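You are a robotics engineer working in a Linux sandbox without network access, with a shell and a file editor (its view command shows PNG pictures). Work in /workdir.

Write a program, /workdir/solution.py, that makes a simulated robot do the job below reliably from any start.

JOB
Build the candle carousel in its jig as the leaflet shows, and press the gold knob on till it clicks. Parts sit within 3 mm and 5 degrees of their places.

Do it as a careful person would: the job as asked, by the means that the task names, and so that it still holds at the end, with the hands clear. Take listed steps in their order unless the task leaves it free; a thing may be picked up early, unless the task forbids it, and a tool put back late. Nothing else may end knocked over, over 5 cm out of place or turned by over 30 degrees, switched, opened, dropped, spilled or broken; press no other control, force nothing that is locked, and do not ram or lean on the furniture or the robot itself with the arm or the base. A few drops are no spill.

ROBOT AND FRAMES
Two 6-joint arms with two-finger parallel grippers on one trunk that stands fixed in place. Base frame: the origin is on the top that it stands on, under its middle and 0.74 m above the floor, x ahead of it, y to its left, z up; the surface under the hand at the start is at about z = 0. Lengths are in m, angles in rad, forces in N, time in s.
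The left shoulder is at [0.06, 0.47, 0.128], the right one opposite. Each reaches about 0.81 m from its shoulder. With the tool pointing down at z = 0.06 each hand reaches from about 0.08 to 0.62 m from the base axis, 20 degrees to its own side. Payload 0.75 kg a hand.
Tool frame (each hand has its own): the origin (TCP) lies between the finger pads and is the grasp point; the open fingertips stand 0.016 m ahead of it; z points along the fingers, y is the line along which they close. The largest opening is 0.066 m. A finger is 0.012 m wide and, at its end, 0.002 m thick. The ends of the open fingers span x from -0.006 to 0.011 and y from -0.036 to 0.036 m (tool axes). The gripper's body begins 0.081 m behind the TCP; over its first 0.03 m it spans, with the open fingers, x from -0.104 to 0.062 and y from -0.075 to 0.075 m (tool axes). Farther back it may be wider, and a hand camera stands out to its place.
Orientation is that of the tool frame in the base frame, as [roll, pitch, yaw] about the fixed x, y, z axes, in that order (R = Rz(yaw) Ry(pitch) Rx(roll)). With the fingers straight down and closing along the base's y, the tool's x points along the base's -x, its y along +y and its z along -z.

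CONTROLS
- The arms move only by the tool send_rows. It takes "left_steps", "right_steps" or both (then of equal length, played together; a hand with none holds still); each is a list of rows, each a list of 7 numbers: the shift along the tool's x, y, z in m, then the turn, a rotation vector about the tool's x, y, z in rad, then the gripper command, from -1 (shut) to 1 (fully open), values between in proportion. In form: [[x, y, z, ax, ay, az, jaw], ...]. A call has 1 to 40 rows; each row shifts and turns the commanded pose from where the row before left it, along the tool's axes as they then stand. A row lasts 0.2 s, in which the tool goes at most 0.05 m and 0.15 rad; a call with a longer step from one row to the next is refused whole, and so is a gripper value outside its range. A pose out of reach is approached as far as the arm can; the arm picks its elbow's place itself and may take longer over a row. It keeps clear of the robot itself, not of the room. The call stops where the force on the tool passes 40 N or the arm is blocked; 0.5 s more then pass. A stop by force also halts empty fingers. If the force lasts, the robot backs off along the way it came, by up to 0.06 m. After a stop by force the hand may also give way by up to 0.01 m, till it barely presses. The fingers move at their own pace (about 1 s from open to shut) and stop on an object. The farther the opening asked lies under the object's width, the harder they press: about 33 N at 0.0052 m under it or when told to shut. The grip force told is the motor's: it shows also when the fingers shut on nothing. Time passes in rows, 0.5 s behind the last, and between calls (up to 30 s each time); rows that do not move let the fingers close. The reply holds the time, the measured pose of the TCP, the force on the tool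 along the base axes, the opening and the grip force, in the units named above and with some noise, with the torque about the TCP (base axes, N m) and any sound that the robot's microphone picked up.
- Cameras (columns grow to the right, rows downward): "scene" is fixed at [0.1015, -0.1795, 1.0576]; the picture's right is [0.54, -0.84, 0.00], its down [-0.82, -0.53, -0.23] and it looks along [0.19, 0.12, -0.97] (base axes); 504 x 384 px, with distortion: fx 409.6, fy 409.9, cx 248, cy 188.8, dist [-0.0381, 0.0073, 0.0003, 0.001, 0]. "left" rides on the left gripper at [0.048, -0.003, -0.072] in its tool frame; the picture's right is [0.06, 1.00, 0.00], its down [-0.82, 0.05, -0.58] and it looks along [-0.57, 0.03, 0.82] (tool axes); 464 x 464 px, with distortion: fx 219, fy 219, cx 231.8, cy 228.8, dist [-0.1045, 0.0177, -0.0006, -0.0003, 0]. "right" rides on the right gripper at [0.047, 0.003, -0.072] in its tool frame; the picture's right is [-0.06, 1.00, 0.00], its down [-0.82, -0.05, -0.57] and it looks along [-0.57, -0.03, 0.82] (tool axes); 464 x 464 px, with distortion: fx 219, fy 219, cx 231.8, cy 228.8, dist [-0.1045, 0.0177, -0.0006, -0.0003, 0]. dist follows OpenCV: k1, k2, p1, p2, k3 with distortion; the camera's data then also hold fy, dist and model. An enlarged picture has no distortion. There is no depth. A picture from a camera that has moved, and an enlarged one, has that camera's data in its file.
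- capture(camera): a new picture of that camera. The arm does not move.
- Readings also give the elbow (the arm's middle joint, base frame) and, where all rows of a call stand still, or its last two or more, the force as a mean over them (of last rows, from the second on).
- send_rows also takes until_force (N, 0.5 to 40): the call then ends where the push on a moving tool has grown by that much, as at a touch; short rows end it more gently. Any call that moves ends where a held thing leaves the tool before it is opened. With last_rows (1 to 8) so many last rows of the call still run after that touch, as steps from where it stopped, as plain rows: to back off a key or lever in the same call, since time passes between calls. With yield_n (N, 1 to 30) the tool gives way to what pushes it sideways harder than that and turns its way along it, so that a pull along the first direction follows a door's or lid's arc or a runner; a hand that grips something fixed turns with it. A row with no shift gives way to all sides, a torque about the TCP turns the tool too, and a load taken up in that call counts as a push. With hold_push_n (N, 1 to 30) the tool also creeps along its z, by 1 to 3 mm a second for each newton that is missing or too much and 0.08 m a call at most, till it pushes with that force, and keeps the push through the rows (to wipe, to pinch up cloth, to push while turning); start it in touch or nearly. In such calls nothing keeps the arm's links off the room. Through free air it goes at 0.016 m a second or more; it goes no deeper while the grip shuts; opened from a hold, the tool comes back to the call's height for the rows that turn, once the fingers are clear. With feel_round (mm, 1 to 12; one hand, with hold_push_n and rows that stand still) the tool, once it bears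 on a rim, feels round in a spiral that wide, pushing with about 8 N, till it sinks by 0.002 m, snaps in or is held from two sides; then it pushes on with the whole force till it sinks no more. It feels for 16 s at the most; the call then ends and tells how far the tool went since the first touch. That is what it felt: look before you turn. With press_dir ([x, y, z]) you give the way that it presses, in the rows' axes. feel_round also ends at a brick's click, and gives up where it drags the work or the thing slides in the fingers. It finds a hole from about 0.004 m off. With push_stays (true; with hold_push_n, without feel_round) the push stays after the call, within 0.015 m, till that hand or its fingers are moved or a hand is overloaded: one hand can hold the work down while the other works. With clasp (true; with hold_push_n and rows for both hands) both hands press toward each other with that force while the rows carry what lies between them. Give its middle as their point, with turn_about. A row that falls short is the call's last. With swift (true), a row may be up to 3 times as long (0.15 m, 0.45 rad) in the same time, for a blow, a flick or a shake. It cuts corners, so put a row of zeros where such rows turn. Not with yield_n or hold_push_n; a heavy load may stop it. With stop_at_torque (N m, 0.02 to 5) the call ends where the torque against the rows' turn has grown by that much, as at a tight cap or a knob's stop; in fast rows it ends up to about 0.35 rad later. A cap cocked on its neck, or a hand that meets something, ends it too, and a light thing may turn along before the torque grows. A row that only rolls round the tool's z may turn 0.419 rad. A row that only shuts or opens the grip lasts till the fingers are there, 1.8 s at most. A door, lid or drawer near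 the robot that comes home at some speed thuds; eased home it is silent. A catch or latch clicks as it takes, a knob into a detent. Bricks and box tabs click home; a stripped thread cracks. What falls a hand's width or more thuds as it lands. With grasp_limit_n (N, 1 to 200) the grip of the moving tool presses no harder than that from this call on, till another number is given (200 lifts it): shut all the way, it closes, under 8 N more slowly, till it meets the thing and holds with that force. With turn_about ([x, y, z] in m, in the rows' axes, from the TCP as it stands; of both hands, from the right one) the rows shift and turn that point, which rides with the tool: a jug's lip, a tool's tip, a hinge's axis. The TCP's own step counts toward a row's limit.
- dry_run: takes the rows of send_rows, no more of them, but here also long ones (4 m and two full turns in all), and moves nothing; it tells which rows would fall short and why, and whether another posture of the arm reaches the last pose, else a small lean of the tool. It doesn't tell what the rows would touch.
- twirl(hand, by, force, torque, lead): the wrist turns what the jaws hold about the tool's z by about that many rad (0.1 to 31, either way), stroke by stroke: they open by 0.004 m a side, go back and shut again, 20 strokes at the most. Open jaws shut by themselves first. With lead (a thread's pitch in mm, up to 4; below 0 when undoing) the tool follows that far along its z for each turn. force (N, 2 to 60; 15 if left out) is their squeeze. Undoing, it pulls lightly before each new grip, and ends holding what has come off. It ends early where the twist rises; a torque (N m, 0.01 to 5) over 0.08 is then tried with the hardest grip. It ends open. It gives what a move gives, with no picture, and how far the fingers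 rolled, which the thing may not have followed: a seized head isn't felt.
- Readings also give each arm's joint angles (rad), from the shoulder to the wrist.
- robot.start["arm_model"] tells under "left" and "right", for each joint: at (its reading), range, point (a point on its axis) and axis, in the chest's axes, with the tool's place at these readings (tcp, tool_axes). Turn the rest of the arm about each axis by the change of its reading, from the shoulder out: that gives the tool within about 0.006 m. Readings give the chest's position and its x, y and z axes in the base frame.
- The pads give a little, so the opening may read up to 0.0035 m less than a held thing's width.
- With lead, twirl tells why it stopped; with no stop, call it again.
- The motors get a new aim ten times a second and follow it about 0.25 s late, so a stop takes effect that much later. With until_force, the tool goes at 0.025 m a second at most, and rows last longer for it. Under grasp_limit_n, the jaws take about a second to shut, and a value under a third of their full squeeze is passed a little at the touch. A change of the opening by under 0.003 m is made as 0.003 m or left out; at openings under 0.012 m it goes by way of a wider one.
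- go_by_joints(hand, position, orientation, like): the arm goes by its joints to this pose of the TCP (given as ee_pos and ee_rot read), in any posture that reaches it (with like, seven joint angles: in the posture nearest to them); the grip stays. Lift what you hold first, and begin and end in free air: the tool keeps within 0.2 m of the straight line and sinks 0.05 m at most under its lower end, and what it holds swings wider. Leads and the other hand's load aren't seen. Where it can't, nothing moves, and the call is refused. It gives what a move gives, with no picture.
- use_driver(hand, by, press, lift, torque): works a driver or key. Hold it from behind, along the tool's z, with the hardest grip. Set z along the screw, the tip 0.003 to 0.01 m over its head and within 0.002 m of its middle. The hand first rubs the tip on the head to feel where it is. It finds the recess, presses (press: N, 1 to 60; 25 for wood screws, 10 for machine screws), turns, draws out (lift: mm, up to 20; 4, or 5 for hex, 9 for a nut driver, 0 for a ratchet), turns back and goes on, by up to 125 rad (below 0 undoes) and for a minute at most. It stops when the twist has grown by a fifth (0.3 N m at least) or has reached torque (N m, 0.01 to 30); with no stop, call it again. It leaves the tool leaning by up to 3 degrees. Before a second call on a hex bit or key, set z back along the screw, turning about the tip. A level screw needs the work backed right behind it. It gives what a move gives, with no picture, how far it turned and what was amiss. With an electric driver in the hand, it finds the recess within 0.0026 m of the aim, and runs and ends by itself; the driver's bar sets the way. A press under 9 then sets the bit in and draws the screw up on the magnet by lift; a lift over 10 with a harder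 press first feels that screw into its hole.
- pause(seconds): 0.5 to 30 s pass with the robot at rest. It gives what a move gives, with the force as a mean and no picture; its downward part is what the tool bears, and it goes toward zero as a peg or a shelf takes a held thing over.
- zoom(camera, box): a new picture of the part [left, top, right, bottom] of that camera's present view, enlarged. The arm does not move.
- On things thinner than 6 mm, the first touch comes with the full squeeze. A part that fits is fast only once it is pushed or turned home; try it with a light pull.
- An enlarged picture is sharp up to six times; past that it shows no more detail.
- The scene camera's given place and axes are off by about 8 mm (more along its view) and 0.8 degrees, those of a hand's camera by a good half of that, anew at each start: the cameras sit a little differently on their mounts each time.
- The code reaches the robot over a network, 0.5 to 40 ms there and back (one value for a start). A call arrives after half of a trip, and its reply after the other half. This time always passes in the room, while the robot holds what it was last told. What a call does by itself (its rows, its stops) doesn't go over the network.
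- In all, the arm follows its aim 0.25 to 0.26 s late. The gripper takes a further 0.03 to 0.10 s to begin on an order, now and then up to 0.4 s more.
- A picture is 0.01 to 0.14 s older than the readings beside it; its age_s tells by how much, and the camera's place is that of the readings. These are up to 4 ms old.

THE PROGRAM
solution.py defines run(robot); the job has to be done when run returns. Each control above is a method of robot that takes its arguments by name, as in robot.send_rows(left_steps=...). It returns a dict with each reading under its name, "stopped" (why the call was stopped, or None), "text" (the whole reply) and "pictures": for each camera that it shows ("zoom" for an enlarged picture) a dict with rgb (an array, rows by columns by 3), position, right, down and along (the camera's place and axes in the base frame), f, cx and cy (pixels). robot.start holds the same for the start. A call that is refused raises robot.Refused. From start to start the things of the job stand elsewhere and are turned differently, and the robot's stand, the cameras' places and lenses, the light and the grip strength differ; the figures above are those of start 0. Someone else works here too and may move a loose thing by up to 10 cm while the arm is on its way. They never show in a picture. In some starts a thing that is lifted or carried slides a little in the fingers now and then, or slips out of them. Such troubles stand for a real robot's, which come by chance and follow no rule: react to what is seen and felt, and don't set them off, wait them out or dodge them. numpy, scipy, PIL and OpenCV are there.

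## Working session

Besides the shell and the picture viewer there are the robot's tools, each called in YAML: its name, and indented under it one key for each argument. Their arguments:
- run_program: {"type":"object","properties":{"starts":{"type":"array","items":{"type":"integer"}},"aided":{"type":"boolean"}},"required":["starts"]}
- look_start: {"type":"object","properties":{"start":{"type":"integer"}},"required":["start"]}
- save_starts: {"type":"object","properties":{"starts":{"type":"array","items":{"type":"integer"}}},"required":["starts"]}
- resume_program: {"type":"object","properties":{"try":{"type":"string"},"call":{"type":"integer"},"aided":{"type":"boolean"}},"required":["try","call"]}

Start 0 reads:
t: 0.0
left_ee_pos: [0.3446, 0.0728, 0.2154]
left_ee_rot: [3.128, -0.009, 3.136]
left_ft_force: [0.2, -0.7, -0.3]
left_torque: [0.07, 0.04, 0.02]
left_grip_width: 0.066
left_grasp_force: 0.0
left_joint angles: [0.949, 0.501, 0.0, 0.894, 0.0, 1.763, 0.942]
left_elbow: [0.1742, 0.3099, 0.362]
right_ee_pos: [0.3365, -0.2475, 0.2621]
right_ee_rot: [-3.133, -0.01, -3.14]
right_ft_force: [-0.2, 0.1, 0.2]
right_torque: [-0.01, 0.01, 0.01]
right_grip_width: 0.066
right_grasp_force: 0.0
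right_joint angles: [0.677, 0.0, 0.0, 1.457, 0.0, 1.698, 0.674]
right_elbow: [0.1069, -0.4331, 0.428]
chest position: [0.0, 0.0, 0.1277]
chest axes: [[1.0, 0.0, 0.0], [0.0, 1.0, 0.0], [0.0, 0.0, 1.0]]
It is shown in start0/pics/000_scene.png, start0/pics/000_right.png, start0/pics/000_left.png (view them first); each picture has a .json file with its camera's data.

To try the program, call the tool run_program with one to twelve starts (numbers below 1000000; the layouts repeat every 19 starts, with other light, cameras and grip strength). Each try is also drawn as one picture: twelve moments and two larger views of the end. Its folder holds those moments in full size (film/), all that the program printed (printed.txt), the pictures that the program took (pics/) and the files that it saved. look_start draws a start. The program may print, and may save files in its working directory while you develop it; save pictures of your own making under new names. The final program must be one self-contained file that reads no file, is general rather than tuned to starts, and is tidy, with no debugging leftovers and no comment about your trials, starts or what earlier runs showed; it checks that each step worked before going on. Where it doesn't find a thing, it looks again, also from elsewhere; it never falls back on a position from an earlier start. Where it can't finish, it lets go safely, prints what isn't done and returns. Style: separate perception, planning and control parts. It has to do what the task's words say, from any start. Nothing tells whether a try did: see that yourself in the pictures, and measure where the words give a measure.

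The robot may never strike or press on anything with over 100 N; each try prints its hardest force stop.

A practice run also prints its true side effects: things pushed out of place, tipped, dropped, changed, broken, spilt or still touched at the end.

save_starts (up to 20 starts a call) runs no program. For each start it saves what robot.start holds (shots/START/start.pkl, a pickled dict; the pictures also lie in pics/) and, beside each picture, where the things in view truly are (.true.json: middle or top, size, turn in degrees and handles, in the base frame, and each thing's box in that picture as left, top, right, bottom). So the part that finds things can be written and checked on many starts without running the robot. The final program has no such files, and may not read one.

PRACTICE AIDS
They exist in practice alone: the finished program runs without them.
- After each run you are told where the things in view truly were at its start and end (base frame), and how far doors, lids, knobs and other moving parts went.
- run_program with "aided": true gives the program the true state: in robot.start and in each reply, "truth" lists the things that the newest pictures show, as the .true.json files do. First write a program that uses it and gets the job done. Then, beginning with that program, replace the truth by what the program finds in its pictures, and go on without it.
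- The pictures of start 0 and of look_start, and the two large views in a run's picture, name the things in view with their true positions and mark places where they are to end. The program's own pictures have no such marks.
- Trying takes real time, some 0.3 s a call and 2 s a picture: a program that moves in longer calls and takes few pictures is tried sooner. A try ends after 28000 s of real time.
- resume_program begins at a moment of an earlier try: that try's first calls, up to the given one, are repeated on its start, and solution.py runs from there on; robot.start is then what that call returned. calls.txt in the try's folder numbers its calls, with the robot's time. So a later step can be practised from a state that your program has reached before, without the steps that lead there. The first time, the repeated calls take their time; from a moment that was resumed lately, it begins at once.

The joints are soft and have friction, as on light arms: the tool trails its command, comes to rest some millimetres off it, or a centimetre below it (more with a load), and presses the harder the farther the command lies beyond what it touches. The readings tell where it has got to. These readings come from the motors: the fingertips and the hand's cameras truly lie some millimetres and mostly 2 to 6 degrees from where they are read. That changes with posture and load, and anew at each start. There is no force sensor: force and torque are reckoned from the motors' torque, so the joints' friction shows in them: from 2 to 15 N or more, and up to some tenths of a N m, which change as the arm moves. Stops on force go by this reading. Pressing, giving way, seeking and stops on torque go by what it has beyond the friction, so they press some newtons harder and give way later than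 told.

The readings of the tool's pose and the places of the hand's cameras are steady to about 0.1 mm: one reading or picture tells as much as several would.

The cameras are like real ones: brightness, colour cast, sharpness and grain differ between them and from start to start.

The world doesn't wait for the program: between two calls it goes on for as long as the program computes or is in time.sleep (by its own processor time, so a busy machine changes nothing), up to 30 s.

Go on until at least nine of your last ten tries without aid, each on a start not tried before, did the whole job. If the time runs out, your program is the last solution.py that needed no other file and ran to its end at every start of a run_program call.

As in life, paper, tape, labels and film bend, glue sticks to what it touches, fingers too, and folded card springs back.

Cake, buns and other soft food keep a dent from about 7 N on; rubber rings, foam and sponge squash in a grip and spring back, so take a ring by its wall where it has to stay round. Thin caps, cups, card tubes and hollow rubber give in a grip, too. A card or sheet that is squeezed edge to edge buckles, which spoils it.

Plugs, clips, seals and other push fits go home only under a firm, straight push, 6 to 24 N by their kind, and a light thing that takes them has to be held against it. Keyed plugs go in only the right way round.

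```bash
cd /workdir; ls -laR . | head -50; cat start0/pics/*.json; nproc; free -g; python3 -V; pip list 2>/dev/null
```

```text
.:
total 16
drwxr-xr-x  4 agent agent 4096 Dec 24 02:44 .
drwxr-xr-x 22 root  root  4096 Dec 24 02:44 ..
drwxr-xr-x  2 agent agent 4096 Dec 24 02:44 pics
drwxr-xr-x  3 agent agent 4096 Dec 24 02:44 start0

./pics:
total 8
drwxr-xr-x 2 agent agent 4096 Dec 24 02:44 .
drwxr-xr-x 4 agent agent 4096 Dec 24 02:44 ..

./start0:
total 12
drwxr-xr-x 3 agent agent 4096 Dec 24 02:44 .
drwxr-xr-x 4 agent agent 4096 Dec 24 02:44 ..
drwxr-xr-x 2 agent agent 4096 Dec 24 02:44 pics

./start0/pics:
total 900
drwxr-xr-x 2 agent agent   4096 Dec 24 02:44 .
drwxr-xr-x 3 agent agent   4096 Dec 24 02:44 ..
-rw-r--r-- 1 agent agent    274 Jan  1  1970 000_left.json
-rw-r--r-- 1 agent agent 354379 Jan  1  1970 000_left.png
-rw-r--r-- 1 agent agent    281 Jan  1  1970 000_right.json
-rw-r--r-- 1 agent agent 263981 Jan  1  1970 000_right.png
-rw-r--r-- 1 agent agent    274 Jan  1  1970 000_scene.json
-rw-r--r-- 1 agent agent 278124 Jan  1  1970 000_scene.png
{"position": [0.2978, 0.069, 0.2874], "right": [-0.0544, 0.9985, 0.014], "down": [0.8208, 0.0366, 0.57], "along": [0.5685, 0.0426, -0.8216], "f": 219.0, "cx": 231.8, "cy": 228.8, "fy": 219.0, "dist": [-0.1045, 0.0177, -0.0006, -0.0003, 0], "model": "radial", "age_s": 0.137}{"position": [0.2886, -0.2445, 0.3342], "right": [0.0565, 0.9983, -0.0101], "down": [0.8222, -0.0408, 0.5677], "along": [0.5663, -0.0404, -0.8232], "f": 219.0, "cx": 231.8, "cy": 228.8, "fy": 219.0, "dist": [-0.1045, 0.0177, -0.0006, -0.0003, 0], "model": "radial", "age_s": 0.125}{"position": [0.1015, -0.1795, 1.0576], "right": [0.544, -0.8391, 0.0], "down": [-0.8172, -0.5298, -0.227], "along": [0.1905, 0.1235, -0.9739], "f": 409.6, "cx": 248.0,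 "cy": 188.8, "fy": 409.9, "dist": [-0.0381, 0.0073, 0.0003, 0.001, 0], "model": "radial", "age_s": 0.135}2
               total        used        free      shared  buff/cache   available
Mem:               3           0           3           0           0           3
Swap:              0           0           0
Python 3.13.15
```

View /workdir/start0/pics/000_scene.png

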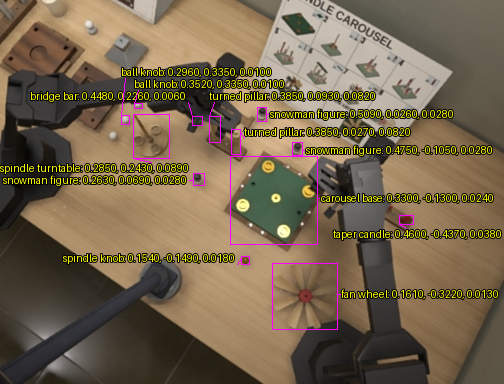

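View /workdir/start0/pics/000_right.png

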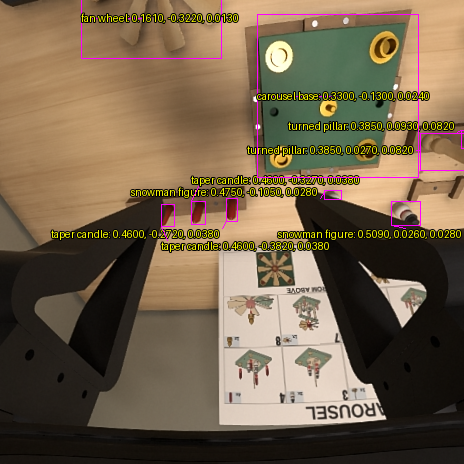

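View /workdir/start0/pics/000_left.png

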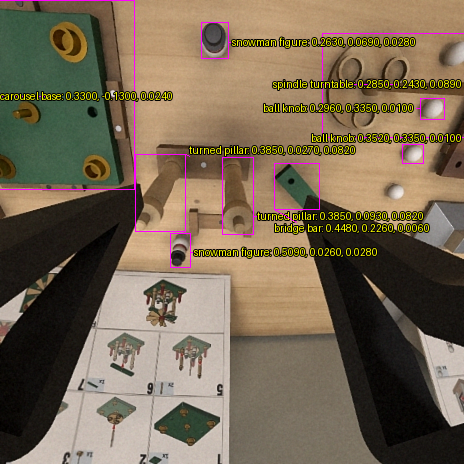

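save_starts:
  starts: [0,1,2,3,4,5,6,7,8,9,10,11,12,13,14,15,16,17,18]

```text
shots/0: start.pkl, pics/000_scene.true.json, pics/000_right.true.json, pics/000_left.true.json
shots/1: start.pkl, pics/000_scene.true.json, pics/000_right.true.json, pics/000_left.true.json
shots/2: start.pkl, pics/000_scene.true.json, pics/000_right.true.json, pics/000_left.true.json
shots/3: start.pkl, pics/000_scene.true.json, pics/000_right.true.json, pics/000_left.true.json
shots/4: start.pkl, pics/000_scene.true.json, pics/000_right.true.json, pics/000_left.true.json
shots/5: start.pkl, pics/000_scene.true.json, pics/000_right.true.json, pics/000_left.true.json
shots/6: start.pkl, pics/000_scene.true.json, pics/000_right.true.json, pics/000_left.true.json
shots/7: start.pkl, pics/000_scene.true.json, pics/000_right.true.json, pics/000_left.true.json
shots/8: start.pkl, pics/000_scene.true.json, pics/000_right.true.json, pics/000_left.true.json
shots/9: start.pkl, pics/000_scene.true.json, pics/000_right.true.json, pics/000_left.true.json
shots/10: start.pkl, pics/000_scene.true.json, pics/000_right.true.json, pics/000_left.true.json
shots/11: start.pkl, pics/000_scene.true.json, pics/000_right.true.json, pics/000_left.true.json
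shots/12: start.pkl, pics/000_scene.true.json, pics/000_right.true.json, pics/000_left.true.json
shots/13: start.pkl, pics/000_scene.true.json, pics/000_right.true.json, pics/000_left.true.json
shots/14: start.pkl, pics/000_scene.true.json, pics/000_right.true.json, pics/000_left.true.json
shots/15: start.pkl, pics/000_scene.true.json, pics/000_right.true.json, pics/000_left.true.json
shots/16: start.pkl, pics/000_scene.true.json, pics/000_right.true.json, pics/000_left.true.json
shots/17: start.pkl, pics/000_scene.true.json, pics/000_right.true.json, pics/000_left.true.json
shots/18: start.pkl, pics/000_scene.true.json, pics/000_right.true.json, pics/000_left.true.json
```

look_start:
  start: 1

```text
t: 0.0
left_ee_pos: [0.395, 0.2664, 0.2174]
left_ee_rot: [3.133, -0.013, 3.14]
left_ft_force: [-0.2, 1.5, -0.2]
left_torque: [-0.04, -0.01, 0.03]
left_grip_width: 0.066
left_grasp_force: 0.1
left_joint angles: [0.546, 0.12, 0.0, 1.457, 0.0, 1.581, 0.545]
left_elbow: [0.1411, 0.4211, 0.4191]
right_ee_pos: [0.3293, -0.125, 0.2161]
right_ee_rot: [-3.129, -0.01, -3.136]
right_ft_force: [0.0, 0.4, 0.0]
right_torque: [0.02, -0.02, 0.01]
right_grip_width: 0.066
right_grasp_force: 0.1
right_joint angles: [0.908, 0.284, 0.0, 1.23, 0.002, 1.644, 0.902]
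right_elbow: [0.147, -0.3589, 0.399]
chest position: [0.0001, -0.0001, 0.1279]
chest axes: [[1.0, 0.0, 0.0], [0.0, 1.0, 0.0], [0.0, 0.0, 1.0]]
pictures: runs/002_start1/pics/000_scene.png, runs/002_start1/pics/000_right.png, runs/002_start1/pics/000_left.png
```

```bash
cd /workdir; ls shots/0 shots/0/pics; cat shots/0/pics/000_scene.true.json; echo; cat shots/0/pics/000_left.true.json; echo; cat shots/0/pics/000_right.true.json; python3 -c "
import pickle
s=pickle.load(open('shots/0/start.pkl','rb'))
for k,v in s.items():
    if k=='pictures':
        for c,p in v.items(): print(c,{a:(b if a!='rgb' else b.shape) for a,b in p.items()})
    else: print(k,repr(v))
"; python3 -c "
import numpy,scipy,cv2,PIL;print(numpy.__version__,scipy.__version__,cv2.__version__,PIL.__version__)
import importlib
for m in ['matplotlib','torch','sklearn','numba','mujoco','skimage']:
    try: importlib.import_module(m); print(m,'ok')
    except Exception as e: print(m,'no')
"; which gcc cc g++
```

```text
shots/0:
pics
start.pkl

shots/0/pics:
000_left.json
000_left.png
000_left.true.json
000_right.json
000_right.png
000_right.true.json
000_scene.json
000_scene.png
000_scene.true.json
{"time_s": 0.0, "things": [{"name": "spindle turntable", "centre": [0.285, 0.243, 0.089], "size": [0.094, 0.094, 0.177], "yaw": -144.0, "tilt": 0, "foot_top_z": [0.0, 0.177], "box": [133, 114, 169, 158]}, {"name": "snowman figure", "centre": [0.509, 0.026, 0.028], "size": [0.025, 0.025, 0.056], "yaw": -11.0, "tilt": 0, "foot_top_z": [0.0, 0.056], "box": [257, 107, 266, 121]}, {"name": "snowman figure", "centre": [0.475, -0.105, 0.028], "size": [0.025, 0.025, 0.056], "yaw": -14.0, "tilt": 0, "foot_top_z": [0.0, 0.056], "box": [292, 142, 302, 155]}, {"name": "snowman figure", "centre": [0.263, 0.069, 0.028], "size":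 [0.025, 0.025, 0.056], "yaw": -56.0, "tilt": 0, "foot_top_z": [0.0, 0.056], "box": [193, 173, 204, 185]}, {"name": "taper candle", "centre": [0.46, -0.272, 0.038], "size": [0.015, 0.015, 0.066], "yaw": -90.0, "tilt": 0, "foot_top_z": [0.005, 0.071]}, {"name": "taper candle", "centre": [0.46, -0.327, 0.038], "size": [0.015, 0.015, 0.066], "yaw": -90.0, "tilt": 0, "foot_top_z": [0.005, 0.071]}, {"name": "taper candle", "centre": [0.46, -0.382, 0.038], "size": [0.015, 0.015, 0.066], "yaw": -90.0, "tilt": 0, "foot_top_z": [0.005, 0.071]}, {"name": "taper candle", "centre": [0.46, -0.437, 0.038], "size": [0.015, 0.015, 0.066], "yaw": -90.0, "tilt": 0, "foot_top_z": [0.005, 0.071], "box": [399, 215, 413, 224]}, {"name": "turned pillar", "centre": [0.385, 0.093, 0.082], "size": [0.022, 0.022, 0.151], "yaw": -90.0, "tilt": 0, "foot_top_z": [0.006, 0.157], "box": [209, 116, 220, 142]}, {"name": "turned pillar", "centre": [0.385, 0.027, 0.082], "size": [0.022, 0.022, 0.151], "yaw": -90.0, "tilt": 0, "foot_top_z": [0.006, 0.157], "box": [231, 129, 240, 154]}, {"name": "bridge bar", "centre": [0.448, 0.226, 0.006], "size": [0.172, 0.026, 0.012], "yaw": 49.0, "tilt": 0, "foot_top_z": [0.0, 0.012], "box": [192, 116, 202, 125]}, {"name": "fan wheel", "centre": [0.161, -0.322, 0.013], "size": [0.164, 0.164, 0.026], "yaw": -86.0, "tilt": 0, "foot_top_z": [0.0, 0.026], "box": [272, 263, 337, 329]}, {"name": "spindle knob", "centre": [0.154, -0.149, 0.018], "size": [0.02, 0.02, 0.036], "yaw": 63.0, "tilt": 0, "foot_top_z": [0.0, 0.036], "box": [241, 256, 249, 264]}, {"name": "carousel base", "centre": [0.33, -0.13, 0.024], "size": [0.17, 0.17, 0.04], "yaw": -90.0, "tilt": 0, "foot_top_z": [0.004, 0.044], "box": [230, 156, 317, 244]}, {"name": "ball knob", "centre": [0.352, 0.335, 0.01], "size":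 [0.022, 0.022, 0.02], "yaw": 0.0, "tilt": 0, "foot_top_z": [0.0, 0.02], "box": [134, 103, 142, 108]}, {"name": "ball knob", "centre": [0.296, 0.335, 0.01], "size": [0.022, 0.022, 0.02], "yaw": 0.0, "tilt": 0, "foot_top_z": [0.0, 0.02], "box": [121, 115, 129, 124]}]}
{"time_s": 0.0, "things": [{"name": "spindle turntable", "centre": [0.285, 0.243, 0.089], "size": [0.094, 0.094, 0.177], "yaw": -144.0, "tilt": 0, "foot_top_z": [0.0, 0.177], "box": [322, 33, 475, 137]}, {"name": "snowman figure", "centre": [0.509, 0.026, 0.028], "size": [0.025, 0.025, 0.056], "yaw": -11.0, "tilt": 0, "foot_top_z": [0.0, 0.056], "box": [170, 233, 190, 267]}, {"name": "snowman figure", "centre": [0.475, -0.105, 0.028], "size": [0.025, 0.025, 0.056], "yaw": -14.0, "tilt": 0, "foot_top_z": [0.0, 0.056]}, {"name": "snowman figure", "centre": [0.263, 0.069, 0.028], "size": [0.025, 0.025, 0.056], "yaw": -56.0, "tilt": 0, "foot_top_z": [0.0, 0.056], "box": [201, 22, 228, 58]}, {"name": "taper candle", "centre": [0.46, -0.272, 0.038], "size": [0.015, 0.015, 0.066], "yaw": -90.0, "tilt": 0, "foot_top_z": [0.005, 0.071]}, {"name": "taper candle", "centre": [0.46, -0.327, 0.038], "size": [0.015, 0.015, 0.066], "yaw": -90.0, "tilt": 0, "foot_top_z": [0.005, 0.071]}, {"name": "taper candle", "centre": [0.46, -0.382, 0.038], "size": [0.015, 0.015, 0.066], "yaw": -90.0, "tilt": 0, "foot_top_z": [0.005, 0.071]}, {"name": "taper candle", "centre": [0.46, -0.437, 0.038], "size": [0.015, 0.015, 0.066], "yaw": -90.0, "tilt": 0, "foot_top_z": [0.005, 0.071]}, {"name": "turned pillar", "centre": [0.385, 0.093, 0.082], "size": [0.022, 0.022, 0.151], "yaw": -90.0, "tilt": 0, "foot_top_z": [0.006, 0.157], "box": [222, 157, 253, 234]}, {"name": "turned pillar", "centre": [0.385, 0.027, 0.082], "size": [0.022, 0.022,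 0.151], "yaw": -90.0, "tilt": 0, "foot_top_z": [0.006, 0.157], "box": [135, 154, 185, 231]}, {"name": "bridge bar", "centre": [0.448, 0.226, 0.006], "size": [0.172, 0.026, 0.012], "yaw": 49.0, "tilt": 0, "foot_top_z": [0.0, 0.012], "box": [274, 163, 319, 209]}, {"name": "fan wheel", "centre": [0.161, -0.322, 0.013], "size": [0.164, 0.164, 0.026], "yaw": -86.0, "tilt": 0, "foot_top_z": [0.0, 0.026]}, {"name": "spindle knob", "centre": [0.154, -0.149, 0.018], "size": [0.02, 0.02, 0.036], "yaw": 63.0, "tilt": 0, "foot_top_z": [0.0, 0.036]}, {"name": "carousel base", "centre": [0.33, -0.13, 0.024], "size": [0.17, 0.17, 0.04], "yaw": -90.0, "tilt": 0, "foot_top_z": [0.004, 0.044], "box": [-14, 0, 134, 189]}, {"name": "ball knob", "centre": [0.352, 0.335, 0.01], "size": [0.022, 0.022, 0.02], "yaw": 0.0, "tilt": 0, "foot_top_z": [0.0, 0.02], "box": [402, 144, 423, 163]}, {"name": "ball knob", "centre": [0.296, 0.335, 0.01], "size": [0.022, 0.022, 0.02], "yaw": 0.0, "tilt": 0, "foot_top_z": [0.0, 0.02], "box": [420, 98, 444, 119]}]}
{"time_s": 0.0, "things": [{"name": "spindle turntable", "centre": [0.285, 0.243, 0.089], "size": [0.094, 0.094, 0.177], "yaw": -144.0, "tilt": 0, "foot_top_z": [0.0, 0.177]}, {"name": "snowman figure", "centre": [0.509, 0.026, 0.028], "size": [0.025, 0.025, 0.056], "yaw": -11.0, "tilt": 0, "foot_top_z": [0.0, 0.056], "box": [391, 201, 420, 225]}, {"name": "snowman figure", "centre": [0.475, -0.105, 0.028], "size": [0.025, 0.025, 0.056], "yaw": -14.0, "tilt": 0, "foot_top_z": [0.0, 0.056], "box": [324, 190, 341, 199]}, {"name": "snowman figure", "centre": [0.263, 0.069, 0.028], "size": [0.025, 0.025, 0.056], "yaw": -56.0, "tilt": 0, "foot_top_z": [0.0, 0.056]}, {"name": "taper candle", "centre": [0.46, -0.272, 0.038], "size": [0.015, 0.015, 0.066],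 "yaw": -90.0, "tilt": 0, "foot_top_z": [0.005, 0.071], "box": [226, 198, 237, 221]}, {"name": "taper candle", "centre": [0.46, -0.327, 0.038], "size": [0.015, 0.015, 0.066], "yaw": -90.0, "tilt": 0, "foot_top_z": [0.005, 0.071], "box": [191, 201, 205, 224]}, {"name": "taper candle", "centre": [0.46, -0.382, 0.038], "size": [0.015, 0.015, 0.066], "yaw": -90.0, "tilt": 0, "foot_top_z": [0.005, 0.071], "box": [161, 204, 174, 226]}, {"name": "taper candle", "centre": [0.46, -0.437, 0.038], "size": [0.015, 0.015, 0.066], "yaw": -90.0, "tilt": 0, "foot_top_z": [0.005, 0.071]}, {"name": "turned pillar", "centre": [0.385, 0.093, 0.082], "size": [0.022, 0.022, 0.151], "yaw": -90.0, "tilt": 0, "foot_top_z": [0.006, 0.157], "box": [461, 130, 475, 148]}, {"name": "turned pillar", "centre": [0.385, 0.027, 0.082], "size": [0.022, 0.022, 0.151], "yaw": -90.0, "tilt": 0, "foot_top_z": [0.006, 0.157], "box": [420, 133, 476, 170]}, {"name": "bridge bar", "centre": [0.448, 0.226, 0.006], "size": [0.172, 0.026, 0.012], "yaw": 49.0, "tilt": 0, "foot_top_z": [0.0, 0.012]}, {"name": "fan wheel", "centre": [0.161, -0.322, 0.013], "size": [0.164, 0.164, 0.026], "yaw": -86.0, "tilt": 0, "foot_top_z": [0.0, 0.026], "box": [81, -18, 221, 58]}, {"name": "spindle knob", "centre": [0.154, -0.149, 0.018], "size": [0.02, 0.02, 0.036], "yaw": 63.0, "tilt": 0, "foot_top_z": [0.0, 0.036]}, {"name": "carousel base", "centre": [0.33, -0.13, 0.024], "size": [0.17, 0.17, 0.04], "yaw": -90.0, "tilt": 0, "foot_top_z": [0.004, 0.044], "box": [257, 14, 418, 177]}, {"name": "ball knob", "centre": [0.352, 0.335, 0.01], "size": [0.022, 0.022, 0.02], "yaw": 0.0, "tilt": 0, "foot_top_z": [0.0, 0.02]}, {"name": "ball knob", "centre": [0.296, 0.335, 0.01], "size": [0.022, 0.022, 0.02], "yaw": 0.0, "tilt": 0, "foot_top_z":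 [0.0, 0.02]}]}stopped None
text 't: 0.0\nleft_ee_pos: [0.3446, 0.0728, 0.2154]\nleft_ee_rot: [3.128, -0.009, 3.136]\nleft_ft_force: [0.2, -0.7, -0.3]\nleft_torque: [0.07, 0.04, 0.02]\nleft_grip_width: 0.066\nleft_grasp_force: 0.0\nleft_joint angles: [0.949, 0.501, 0.0, 0.894, 0.0, 1.763, 0.942]\nleft_elbow: [0.1742, 0.3099, 0.362]\nright_ee_pos: [0.3365, -0.2475, 0.2621]\nright_ee_rot: [-3.133, -0.01, -3.14]\nright_ft_force: [-0.2, 0.1, 0.2]\nright_torque: [-0.01, 0.01, 0.01]\nright_grip_width: 0.066\nright_grasp_force: 0.0\nright_joint angles: [0.677, 0.0, 0.0, 1.457, 0.0, 1.698, 0.674]\nright_elbow: [0.1069, -0.4331, 0.428]\nchest position: [0.0, 0.0, 0.1277]\nchest axes: [[1.0, 0.0, 0.0], [0.0, 1.0, 0.0], [0.0, 0.0, 1.0]]'
t 0.0
left_ee_pos [0.3446, 0.0728, 0.2154]
left_ee_rot [3.128, -0.009, 3.136]
left_ft_force [0.2, -0.7, -0.3]
left_torque [0.07, 0.04, 0.02]
left_grip_width 0.066
left_grasp_force 0.0
left_joint angles [0.949, 0.501, 0.0, 0.894, 0.0, 1.763, 0.942]
left_elbow [0.1742, 0.3099, 0.362]
right_ee_pos [0.3365, -0.2475, 0.2621]
right_ee_rot [-3.133, -0.01, -3.14]
right_ft_force [-0.2, 0.1, 0.2]
right_torque [-0.01, 0.01, 0.01]
right_grip_width 0.066
right_grasp_force 0.0
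right_joint angles [0.677, 0.0, 0.0, 1.457, 0.0, 1.698, 0.674]
right_elbow [0.1069, -0.4331, 0.428]
chest position [0.0, 0.0, 0.1277]
chest axes [[1.0, 0.0, 0.0], [0.0, 1.0, 0.0], [0.0, 0.0, 1.0]]
scene {'position': array([ 0.1015, -0.1795,  1.0576]), 'right': array([ 0.544 , -0.8391,  0.    ]), 'down': array([-0.8172, -0.5298, -0.227 ]), 'along': array([ 0.1905,  0.1235, -0.9739]), 'f': 409.6, 'cx': 248.0, 'cy': 188.8, 'fy': 409.9, 'dist': array([-0.0381,  0.0073,  0.0003,  0.001 ,  0.    ]), 'model': 'radial', 'age_s': 0.135, 'rgb': (384, 504, 3)}
right {'position': array([ 0.2886, -0.2445,  0.3342]), 'right': array([ 0.0565,  0.9983, -0.0101]), 'down': array([ 0.8222, -0.0408,  0.5677]), 'along': array([ 0.5663, -0.0404, -0.8232]), 'f': 219.0, 'cx': 231.8, 'cy': 228.8, 'fy': 219.0, 'dist': array([-0.1045,  0.0177, -0.0006, -0.0003,  0.    ]), 'model': 'radial', 'age_s': 0.125, 'rgb': (464, 464, 3)}
left {'position': array([0.2978, 0.069 , 0.2874]), 'right': array([-0.0544,  0.9985,  0.014 ]), 'down': array([0.8208, 0.0366, 0.57  ]), 'along': array([ 0.5685,  0.0426, -0.8216]), 'f': 219.0, 'cx': 231.8, 'cy': 228.8, 'fy': 219.0, 'dist': array([-0.1045,  0.0177, -0.0006, -0.0003,  0.    ]), 'model': 'radial', 'age_s': 0.137, 'rgb': (464, 464, 3)}
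arm_model {'left': {'at': [0.94928, 0.50178, 0.0, 0.89274, -0.00035, 1.76348, 0.94248], 'range': [[-3.05433, 3.05433], [-1.81514, 1.22173], [0.0, 0.0], [0.03491, 3.10669], [-3.05433, 3.05433], [-1.8326, 2.19911], [-3.05433, 3.05433]], 'point': [[0.06, 0.47, -0.048], [0.06, 0.47, 0.0], [0.06, 0.47, 0.0], [0.1744, 0.3103, 0.2344], [0.2891, 0.1502, 0.2695], [0.3464, 0.0702, 0.287], [0.3454, 0.0716, 0.1823]], 'axis': [[0.0, 0.0, -1.0], [0.813, 0.5823, 0.0], [0.0, 0.0, 0.0], [0.813, 0.5823, 0.0], [-0.5733, 0.8004, -0.1754], [0.8129, 0.5824, 0.0004], [0.0092, -0.0136, 0.9999]], 'slides': [False, False, False, False, False, False, False], 'tcp': [0.3446, 0.0729, 0.0873], 'tool_axes': [[-0.9999, 0.0058, 0.0085], [0.006, 0.9999, 0.0136], [-0.0085, 0.0136, -0.9999]]}, 'right': {'at': [0.67771, 0.0007, 0.0, 1.457, -0.00017, 1.69908, 0.6744], 'range': [[-3.05433, 3.05433], [-1.81514, 1.22173], [0.0, 0.0], [0.03491, 3.10669], [-3.05433, 3.05433], [-1.8326, 2.19911], [-3.05433, 3.05433]], 'point': [[0.06, -0.47, -0.048], [0.06, -0.47, 0.0], [0.06, -0.47, 0.0], [0.1065, -0.4325, 0.3], [0.2613, -0.3079, 0.3226], [0.3387, -0.2456, 0.3339], [0.3375, -0.2466, 0.2291]], 'axis': [[0.0, 0.0, 1.0], [-0.627, 0.779, 0.0], [0.0, 0.0, 0.0], [-0.627, 0.779, 0.0], [0.774, 0.623, 0.1129], [-0.627, 0.779, -0.0001], [-0.0117, -0.0095, -0.9999]], 'slides': [False, False, False, False, False, False, False], 'tcp': [0.3365, -0.2475, 0.1342], 'tool_axes': [[-0.9999, -0.0025, 0.0109], [-0.0026, 1.0, -0.0095], [-0.0109, -0.0095, -0.9999]]}}
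2.3.5 1.16.1 4.12.0 12.3.0
matplotlib no
torch no
sklearn no
numba no
mujoco ok
skimage nowhich: no gcc in (/usr/local/sbin:/usr/local/bin:/usr/sbin:/usr/bin:/sbin:/bin)
which: no cc in (/usr/local/sbin:/usr/local/bin:/usr/sbin:/usr/bin:/sbin:/bin)
which: no g++ in (/usr/local/sbin:/usr/local/bin:/usr/sbin:/usr/bin:/sbin:/bin)
```

View /workdir/runs/002_start1/pics/000_scene.png

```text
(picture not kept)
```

```bash
cd /workdir; mkdir -p dev out; cat > dev/sheet.py <<'E'
import pickle,numpy as np,cv2
ims=[]
for i in range(19):
    s=pickle.load(open(f'shots/{i}/start.pkl','rb'))
    im=s['pictures']['scene']['rgb'].copy()
    cv2.putText(im,str(i),(5,25),0,0.8,(255,255,0),2)
    ims.append(im)
    print(i,im.shape,s['pictures']['scene']['position'],s['pictures']['scene']['along'],s['pictures']['scene']['f'],s['pictures']['left']['rgb'].shape,s['pictures']['left']['f'],s['left_ee_pos'],s['right_ee_pos'], s['arm_model']['left']['point'][1], s['chest position'])
H=max(i.shape[0] for i in ims);W=max(i.shape[1] for i in ims)
ims=[np.pad(i,((0,H-i.shape[0]),(0,W-i.shape[1]),(0,0))) for i in ims]
ims.append(ims[0]*0)
for k in range(2):
    g=ims[k*10:k*10+10]+[ims[0]*0]*2
    sh=np.vstack([np.hstack(g[r*4:r*4+4]) for r in range(3)])
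    cv2.imwrite(f'out/sheet{k}.png',sh[...,::-1])
E
python3 dev/sheet.py
cat > dev/tr.py <<'E'
import json
for i in range(19):
    t=json.load(open(f'shots/{i}/pics/000_scene.true.json'))['things']
    print(i,' | '.join(f"{x['name'].split()[0][:4]}{x['name'].split()[1][:2]} {x['centre'][0]:.3f},{x['centre'][1]:.3f},{x['yaw']:.0f}" for x in t))
E
python3 dev/tr.py
cat > solution.py <<'E'
def run(robot):
    robot.zoom(camera="scene", box=[260,0,460,150])
    robot.zoom(camera="scene", box=[280,0,364,64])
    robot.zoom(camera="scene", box=[220,150,330,250])
    robot.zoom(camera="right", box=[215,245,385,425])
    robot.zoom(camera="left", box=[0,265,235,464])
    robot.zoom(camera="right", box=[240,0,430,190])
    robot.zoom(camera="left", box=[120,130,280,290])
    robot.zoom(camera="left", box=[310,20,464,174])
E
```

```text
0 (384, 504, 3) [ 0.1015 -0.1795  1.0576] [ 0.1905  0.1235 -0.9739] 409.6 (464, 464, 3) 219.0 [0.3446, 0.0728, 0.2154] [0.3365, -0.2475, 0.2621] [0.06, 0.47, 0.0] [0.0, 0.0, 0.1277]
1 (384, 504, 3) [ 0.1387 -0.1232  1.0876] [ 0.1015  0.1531 -0.983 ] 352.2 (464, 464, 3) 219.0 [0.395, 0.2664, 0.2174] [0.3293, -0.125, 0.2161] [0.06, 0.47, 0.0] [0.0001, -0.0001, 0.1279]
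2 (384, 504, 3) [-0.0376 -0.517   1.3837] [ 0.219   0.387  -0.8957] 498.2 (464, 464, 3) 219.0 [0.3355, 0.1078, 0.2573] [0.3297, -0.1249, 0.216] [0.06, 0.47, 0.0] [0.0, 0.0, 0.1278]
3 (384, 504, 3) [0.0799 0.2413 1.1229] [ 0.1833 -0.1772 -0.967 ] 362.6 (464, 464, 3) 219.0 [0.332, 0.1187, 0.2586] [0.3233, -0.1404, 0.2421] [0.06, 0.47, 0.0] [-0.0001, -0.0001, 0.1281]
4 (384, 504, 3) [ 0.1136 -0.3622  1.0422] [ 0.0885  0.1776 -0.9801] 398.1 (464, 464, 3) 219.0 [0.2885, -0.0091, 0.2196] [0.2837, -0.3074, 0.3392] [0.06, 0.47, 0.0] [-0.0001, 0.0001, 0.128]
5 (384, 504, 3) [ 0.0815 -0.2011  1.0363] [ 0.1291  0.1984 -0.9716] 407.0 (464, 464, 3) 219.0 [0.3066, 0.1761, 0.2543] [0.3409, -0.0901, 0.2155] [0.06, 0.47, 0.0] [0.0001, 0.0, 0.1281]
6 (384, 504, 3) [ 0.112  -0.2293  1.0699] [ 0.1641  0.2359 -0.9578] 445.8 (464, 464, 3) 219.0 [0.3099, 0.17, 0.254] [0.3181, -0.1509, 0.2473] [0.06, 0.47, 0.0] [-0.0001, 0.0001, 0.128]
7 (384, 504, 3) [ 0.1211 -0.0633  1.0767] [ 0.2001  0.0648 -0.9776] 425.0 (464, 464, 3) 219.0 [0.3667, 0.1992, 0.2163] [0.3224, -0.1434, 0.2715] [0.06, 0.47, 0.0] [0.0, -0.0, 0.1279]
8 (384, 504, 3) [-0.0526  0.7575  1.14  ] [ 0.2172 -0.543  -0.8111] 498.2 (464, 464, 3) 219.0 [0.3311, 0.1215, 0.2157] [0.313, -0.1635, 0.2851] [0.06, 0.47, 0.0] [0.0, -0.0001, 0.1281]
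9 (384, 504, 3) [ 0.1165 -0.1169  1.0898] [ 0.1983  0.1292 -0.9716] 439.9 (464, 464, 3) 219.0 [0.3597, 0.2119, 0.2166] [0.3393, -0.0959, 0.215] [0.06, 0.47, 0.0] [0.0, 0.0001, 0.1281]
10 (384, 504, 3) [ 0.0811 -0.45    0.9428] [ 0.1969  0.4756 -0.8573] 473.0 (464, 464, 3) 219.0 [0.3133, 0.1625, 0.2443] [0.3712, -0.1904, 0.2167] [0.06, 0.47, 0.0] [-0.0, 0.0, 0.1278]
11 (384, 504, 3) [0.1377 0.7861 0.3095] [ 0.2065 -0.955  -0.2128] 459.4 (464, 464, 3) 219.0 [0.3516, 0.0265, 0.217] [0.3732, -0.3181, 0.2449] [0.06, 0.47, 0.0] [-0.0001, -0.0001, 0.1281]
12 (384, 504, 3) [ 0.0908 -0.3443  1.0201] [ 0.1256  0.3448 -0.9302] 418.0 (464, 464, 3) 219.0 [0.3202, 0.1473, 0.2165] [0.3109, -0.1663, 0.254] [0.06, 0.47, 0.0] [-0.0, 0.0001, 0.1281]
13 (384, 504, 3) [ 0.1172 -0.2896  1.0692] [ 0.099   0.2881 -0.9525] 427.4 (464, 464, 3) 219.0 [0.3752, 0.1823, 0.2159] [0.3351, -0.1081, 0.2157] [0.06, 0.47, 0.0] [-0.0001, -0.0001, 0.128]
14 (384, 504, 3) [ 0.0662 -0.157   1.0388] [ 0.1702  0.2    -0.9649] 367.5 (464, 464, 3) 219.0 [0.3379, 0.2457, 0.276] [0.2807, -0.067, 0.2559] [0.06, 0.47, 0.0] [-0.0001, -0.0001, 0.128]
15 (384, 504, 3) [ 0.0655 -0.3136  1.096 ] [ 0.2375  0.1787 -0.9548] 475.8 (464, 464, 3) 219.0 [0.3956, 0.4709, 0.2035] [0.3041, -0.2877, 0.3187] [0.06, 0.47, 0.0] [0.0001, -0.0001, 0.128]
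16 (384, 504, 3) [-0.3527 -0.4643  0.8574] [ 0.4885  0.4932 -0.7198] 480.8 (464, 464, 3) 219.0 [0.3264, 0.1326, 0.2161] [0.396, -0.2407, 0.2171] [0.06, 0.47, 0.0] [0.0001, -0.0001, 0.128]
17 (384, 504, 3) [ 0.0694 -0.1099  1.0607] [ 0.1444  0.1437 -0.979 ] 378.9 (464, 464, 3) 219.0 [0.2899, 0.2029, 0.2842] [0.2826, -0.059, 0.2704] [0.06, 0.47, 0.0] [-0.0002, 0.0, 0.1279]
18 (384, 504, 3) [-0.0212 -0.2974  0.9809] [ 0.3039  0.2288 -0.9248] 421.6 (464, 464, 3) 219.0 [0.3456, 0.0674, 0.2155] [0.4159, -0.4148, 0.2665] [0.06, 0.47, 0.0] [-0.0, 0.0002, 0.128]
0 spintu 0.285,0.243,-144 | snowfi 0.509,0.026,-11 | snowfi 0.475,-0.105,-14 | snowfi 0.263,0.069,-56 | tapeca 0.460,-0.272,-90 | tapeca 0.460,-0.327,-90 | tapeca 0.460,-0.382,-90 | tapeca 0.460,-0.437,-90 | turnpi 0.385,0.093,-90 | turnpi 0.385,0.027,-90 | bridba 0.448,0.226,49 | fanwh 0.161,-0.322,-86 | spinkn 0.154,-0.149,63 | caroba 0.330,-0.130,-90 | ballkn 0.352,0.335,0 | ballkn 0.296,0.335,0
1 spintu 0.348,0.397,91 | snowfi 0.404,0.300,-46 | snowfi 0.151,0.069,-35 | snowfi 0.490,-0.071,-41 | tapeca 0.460,-0.122,-90 | tapeca 0.460,-0.177,-90 | tapeca 0.460,-0.232,-90 | tapeca 0.460,-0.287,-90 | turnpi 0.385,0.243,-90 | turnpi 0.385,0.177,-90 | bridba 0.132,0.232,-92 | fanwh 0.192,-0.249,151 | spinkn 0.537,-0.007,115 | caroba 0.330,0.020,-90 | ballkn 0.408,0.485,0 | ballkn 0.352,0.485,0
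2 spintu 0.124,-0.016,31 | snowfi 0.282,0.163,33 | snowfi 0.318,0.252,74 | snowfi 0.182,0.156,19 | tapeca 0.460,-0.172,-90 | tapeca 0.460,-0.227,-90 | tapeca 0.460,-0.282,-90 | tapeca 0.460,-0.337,-90 | turnpi 0.385,0.193,-90 | turnpi 0.385,0.127,-90 | bridba 0.515,0.222,115 | fanwh 0.283,-0.298,-136 | spinkn 0.527,0.003,-47 | caroba 0.330,-0.030,-90 | carole 0.679,-0.030,-90 | ballkn 0.352,0.435,0
3 spintu 0.498,0.001,-57 | snowfi 0.371,0.423,-50 | snowfi 0.362,0.365,-26 | snowfi 0.076,0.143,106 | tapeca 0.460,-0.122,-90 | tapeca 0.460,-0.177,-90 | tapeca 0.460,-0.232,-90 | tapeca 0.460,-0.287,-90 | turnpi 0.385,0.243,-90 | turnpi 0.385,0.177,-90 | bridba 0.513,0.259,-88 | fanwh 0.173,-0.187,158 | spinkn 0.526,-0.346,-73 | caroba 0.330,0.020,-90 | carole 0.679,0.020,-90 | ballkn 0.352,0.485,0
4 spintu 0.111,-0.172,-161 | snowfi 0.263,0.140,-45 | snowfi 0.295,0.089,-119 | snowfi 0.089,-0.064,42 | tapeca 0.460,-0.322,-90 | tapeca 0.460,-0.377,-90 | tapeca 0.460,-0.432,-90 | tapeca 0.460,-0.487,-90 | turnpi 0.385,0.043,-90 | turnpi 0.385,-0.023,-90 | bridba 0.506,-0.155,-64 | fanwh 0.298,-0.491,-100 | spinkn 0.197,-0.270,63 | caroba 0.330,-0.180,-90 | ballkn 0.296,0.285,0 | ballkn 0.240,0.285,0
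5 spintu 0.127,0.152,92 | snowfi 0.325,0.197,121 | snowfi 0.459,0.303,57 | snowfi 0.486,-0.053,-96 | tapeca 0.460,-0.122,-90 | tapeca 0.460,-0.177,-90 | tapeca 0.460,-0.232,-90 | tapeca 0.460,-0.287,-90 | turnpi 0.385,0.243,-90 | turnpi 0.385,0.177,-90 | bridba 0.337,0.375,159 | fanwh 0.169,-0.207,118 | spinkn 0.484,0.158,111 | caroba 0.330,0.020,-90 | carole 0.643,-0.044,-90 | ballkn 0.296,0.485,0
6 spintu 0.218,0.183,5 | snowfi 0.510,0.243,35 | snowfi 0.122,-0.061,167 | snowfi 0.539,0.125,-121 | tapeca 0.460,-0.172,-90 | tapeca 0.460,-0.227,-90 | tapeca 0.460,-0.282,-90 | tapeca 0.460,-0.337,-90 | turnpi 0.385,0.193,-90 | turnpi 0.385,0.127,-90 | bridba 0.442,0.333,-151 | fanwh 0.238,-0.267,38 | spinkn 0.503,-0.077,-145 | caroba 0.330,-0.030,-90 | ballkn 0.296,0.435,0 | ballkn 0.352,0.435,0
7 spintu 0.390,0.247,-72 | snowfi 0.133,-0.037,124 | snowfi 0.173,-0.107,-123 | snowfi 0.206,0.266,128 | tapeca 0.460,-0.222,-90 | tapeca 0.460,-0.277,-90 | tapeca 0.460,-0.332,-90 | tapeca 0.460,-0.387,-90 | turnpi 0.385,0.143,-90 | turnpi 0.385,0.077,-90 | bridba 0.522,0.139,99 | fanwh 0.249,-0.355,-28 | spinkn 0.477,-0.126,62 | caroba 0.330,-0.080,-90 | ballkn 0.352,0.385,0 | ballkn 0.408,0.385,0
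8 spintu 0.123,0.229,-110 | snowfi 0.165,-0.013,-41 | snowfi 0.481,0.012,162 | snowfi 0.117,0.102,17 | tapeca 0.460,-0.122,-90 | tapeca 0.460,-0.177,-90 | tapeca 0.460,-0.232,-90 | tapeca 0.460,-0.287,-90 | turnpi 0.385,0.243,-90 | turnpi 0.385,0.177,-90 | bridba 0.301,0.326,-98 | fanwh 0.270,-0.218,-73 | spinkn 0.401,-0.332,10 | caroba 0.330,0.020,-90 | carole 0.675,0.019,-89 | ballkn 0.352,0.485,0
9 spintu 0.279,0.198,76 | snowfi 0.134,0.191,-109 | snowfi 0.120,0.132,-149 | snowfi 0.476,0.009,158 | tapeca 0.460,-0.122,-90 | tapeca 0.460,-0.177,-90 | tapeca 0.460,-0.232,-90 | tapeca 0.460,-0.287,-90 | turnpi 0.385,0.243,-90 | turnpi 0.385,0.177,-90 | bridba 0.476,0.391,-29 | fanwh 0.264,-0.221,29 | spinkn 0.434,0.155,144 | caroba 0.330,0.020,-90 | ballkn 0.352,0.485,0 | ballkn 0.408,0.485,0
10 spintu 0.242,0.262,83 | snowfi 0.132,0.309,80 | snowfi 0.259,0.376,-57 | snowfi 0.488,0.056,43 | tapeca 0.460,-0.122,-90 | tapeca 0.460,-0.177,-90 | tapeca 0.460,-0.232,-90 | tapeca 0.460,-0.287,-90 | turnpi 0.385,0.243,-90 | turnpi 0.385,0.177,-90 | bridba 0.484,0.360,22 | fanwh 0.228,-0.219,-156 | spinkn 0.587,-0.213,-54 | caroba 0.330,0.020,-90 | carole 0.672,0.035,-91 | ballkn 0.296,0.485,0
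11 spintu 0.252,0.064,-67 | snowfi 0.254,0.272,-9 | snowfi 0.467,-0.100,-96 | tapeca 0.460,-0.272,-90 | tapeca 0.460,-0.327,-90 | tapeca 0.460,-0.382,-90 | tapeca 0.460,-0.437,-90 | turnpi 0.385,0.093,-90 | turnpi 0.385,0.027,-90 | bridba 0.452,0.202,151 | fanwh 0.240,-0.344,-1 | spinkn 0.474,-0.167,110 | caroba 0.330,-0.130,-90 | ballkn 0.352,0.335,0 | carole 0.679,-0.130,-90 | ballkn 0.296,0.335,0
12 spintu 0.095,0.150,-60 | snowfi 0.464,0.091,142 | snowfi 0.299,0.352,-122 | snowfi 0.471,0.023,-127 | tapeca 0.460,-0.172,-90 | tapeca 0.460,-0.227,-90 | tapeca 0.460,-0.282,-90 | tapeca 0.460,-0.337,-90 | turnpi 0.385,0.193,-90 | turnpi 0.385,0.127,-90 | bridba 0.480,0.211,-101 | fanwh 0.259,-0.298,-159 | spinkn 0.483,-0.076,-40 | caroba 0.330,-0.030,-90 | ballkn 0.296,0.435,0 | ballkn 0.352,0.435,0
13 spintu 0.097,0.167,-137 | snowfi 0.296,0.075,151 | snowfi 0.388,0.229,-132 | snowfi 0.347,0.319,-161 | tapeca 0.460,-0.222,-90 | tapeca 0.460,-0.277,-90 | tapeca 0.460,-0.332,-90 | tapeca 0.460,-0.387,-90 | turnpi 0.385,0.143,-90 | turnpi 0.385,0.077,-90 | bridba 0.483,0.161,111 | fanwh 0.241,-0.351,101 | spinkn 0.459,-0.099,-87 | caroba 0.330,-0.080,-90 | ballkn 0.352,0.385,0 | ballkn 0.408,0.385,0
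14 spintu 0.241,0.299,-1 | snowfi 0.324,0.188,69 | snowfi 0.271,0.442,-107 | snowfi 0.278,0.395,96 | tapeca 0.460,-0.122,-90 | tapeca 0.460,-0.177,-90 | tapeca 0.460,-0.232,-90 | tapeca 0.460,-0.287,-90 | turnpi 0.385,0.243,-90 | turnpi 0.385,0.177,-90 | bridba 0.551,0.269,-55 | fanwh 0.201,-0.211,128 | spinkn 0.415,-0.155,-178 | caroba 0.330,0.020,-90 | ballkn 0.352,0.485,0 | ballkn 0.296,0.485,0
15 spintu 0.132,-0.038,43 | snowfi 0.255,0.089,93 | snowfi 0.255,-0.035,-174 | snowfi 0.523,-0.189,28 | tapeca 0.460,-0.322,-90 | tapeca 0.460,-0.377,-90 | tapeca 0.460,-0.432,-90 | tapeca 0.460,-0.487,-90 | turnpi 0.385,0.043,-90 | turnpi 0.385,-0.023,-90 | bridba 0.498,0.135,13 | fanwh 0.272,-0.424,-157 | spinkn 0.472,-0.133,146 | tinro 0.465,0.410,-90 | squato 0.300,0.410,-90 | lantba 0.320,0.610,-90
16 spintu 0.088,0.195,165 | snowfi 0.325,0.268,159 | snowfi 0.462,0.016,-97 | tapeca 0.460,-0.122,-90 | tapeca 0.460,-0.177,-90 | tapeca 0.460,-0.232,-90 | tapeca 0.460,-0.287,-90 | turnpi 0.385,0.243,-90 | turnpi 0.385,0.177,-90 | bridba 0.533,0.336,-175 | fanwh 0.270,-0.229,-159 | spinkn 0.522,-0.359,156 | caroba 0.330,0.020,-90 | carole 0.624,-0.037,-97 | ballkn 0.296,0.485,0 | ballkn 0.352,0.485,0
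17 spintu 0.240,0.224,59 | snowfi 0.341,0.313,26 | snowfi 0.475,0.065,-61 | snowfi 0.285,0.405,-80 | tapeca 0.460,-0.122,-90 | tapeca 0.460,-0.177,-90 | tapeca 0.460,-0.232,-90 | tapeca 0.460,-0.287,-90 | turnpi 0.385,0.243,-90 | turnpi 0.385,0.177,-90 | bridba 0.486,0.278,-122 | fanwh 0.190,-0.248,38 | spinkn 0.363,-0.217,-167 | caroba 0.330,0.020,-90 | carole 0.631,-0.046,-83 | ballkn 0.296,0.485,0
18 spintu 0.190,0.122,-90 | snowfi 0.162,-0.126,-138 | snowfi 0.272,0.214,151 | snowfi 0.167,-0.060,91 | tapeca 0.460,-0.272,-90 | tapeca 0.460,-0.327,-90 | tapeca 0.460,-0.382,-90 | tapeca 0.460,-0.437,-90 | turnpi 0.385,0.093,-90 | turnpi 0.385,0.027,-90 | bridba 0.498,-0.019,113 | fanwh 0.186,-0.333,-176 | spinkn 0.526,-0.214,91 | caroba 0.330,-0.130,-90 | ballkn 0.352,0.335,0 | ballkn 0.296,0.335,0
```

run_program:
  starts: [0]
  aided: true

```text
start 0: the program ran to its end; ended at 0 s after 8 calls; force stops 0; side effects: none; picture: runs/003_start0/film.png
truly, at the start (base frame, m): spindle turntable middle [0.285, 0.243, 0.089], turned -144.0 degrees; snowman figure middle [0.509, 0.026, 0.028], turned -11.0 degrees; snowman figure middle [0.475, -0.105, 0.028], turned -14.0 degrees; snowman figure middle [0.263, 0.069, 0.028], turned -56.0 degrees; taper candle middle [0.46, -0.272, 0.038], turned -90.0 degrees; taper candle middle [0.46, -0.327, 0.038], turned -90.0 degrees; taper candle middle [0.46, -0.382, 0.038], turned -90.0 degrees; taper candle middle [0.46, -0.437, 0.038], turned -90.0 degrees; turned pillar middle [0.385, 0.093, 0.082], turned -90.0 degrees; turned pillar middle [0.385, 0.027, 0.082], turned -90.0 degrees; bridge bar middle [0.448, 0.226, 0.006], turned 49.0 degrees; fan wheel middle [0.161, -0.322, 0.013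], turned -86.0 degrees; spindle knob middle [0.154, -0.149, 0.018], turned 63.0 degrees; carousel base middle [0.33, -0.13, 0.024], turned -90.0 degrees; ball knob middle [0.352, 0.335, 0.01], turned 0.0 degrees; ball knob middle [0.296, 0.335, 0.01], turned 0.0 degrees
truly, at the end (base frame, m): spindle turntable middle [0.285, 0.243, 0.089], turned -144.0 degrees; snowman figure middle [0.509, 0.026, 0.028], turned -11.0 degrees; snowman figure middle [0.475, -0.105, 0.028], turned -14.0 degrees; snowman figure middle [0.263, 0.069, 0.028], turned -56.0 degrees; taper candle middle [0.46, -0.272, 0.038], turned -90.0 degrees; taper candle middle [0.46, -0.327, 0.038], turned -90.0 degrees; taper candle middle [0.46, -0.382, 0.038], turned -90.0 degrees; taper candle middle [0.46, -0.437, 0.038], turned -90.0 degrees; turned pillar middle [0.385, 0.093, 0.082], turned -90.0 degrees; turned pillar middle [0.385, 0.027, 0.082], turned -90.0 degrees; bridge bar middle [0.448, 0.226, 0.006], turned 49.0 degrees; fan wheel middle [0.161, -0.322, 0.013], turned -86.0 degrees; spindle knob middle [0.154, -0.149, 0.018], turned 63.0 degrees; carousel base middle [0.33, -0.13, 0.024], turned -90.0 degrees; ball knob middle [0.352, 0.335, 0.01], turned 0.0 degrees; ball knob middle [0.296, 0.335, 0.01], turned 0.0 degrees
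```

```bash
cd /workdir; ls -R runs/003_start0; cat runs/003_start0/calls.txt; cat runs/003_start0/pics/001*.json
```

```text
runs/003_start0:
calls.txt
film
film.png
pics
printed.txt
solution.py

runs/003_start0/film:
00_0s.png
01_0s.png
02_0s.png
03_0s.png
04_0s.png
05_0s.png
06_0s.png
07_0s.png
08_0s.png
09_0s.png
10_0s.png
11_0s.png

runs/003_start0/pics:
000_left.json
000_left.png
000_right.json
000_right.png
000_scene.json
000_scene.png
001_zoom.json
001_zoom.png
002_zoom.json
002_zoom.png
003_zoom.json
003_zoom.png
004_zoom.json
004_zoom.png
005_zoom.json
005_zoom.png
006_zoom.json
006_zoom.png
007_zoom.json
007_zoom.png
008_zoom.json
008_zoom.png
1 0.0 s zoom
2 0.1 s zoom
3 0.1 s zoom
4 0.1 s zoom
5 0.1 s zoom
6 0.2 s zoom
7 0.2 s zoom
8 0.2 s zoom
{"position": [0.1015, -0.1795, 1.0576], "right": [0.544, -0.8391, 0.0], "down": [-0.8172, -0.5298, -0.227], "along": [0.1905, 0.1235, -0.9739], "f": 1015.5, "cx": -29.8, "cy": 477.2, "age_s": 0.108}
```

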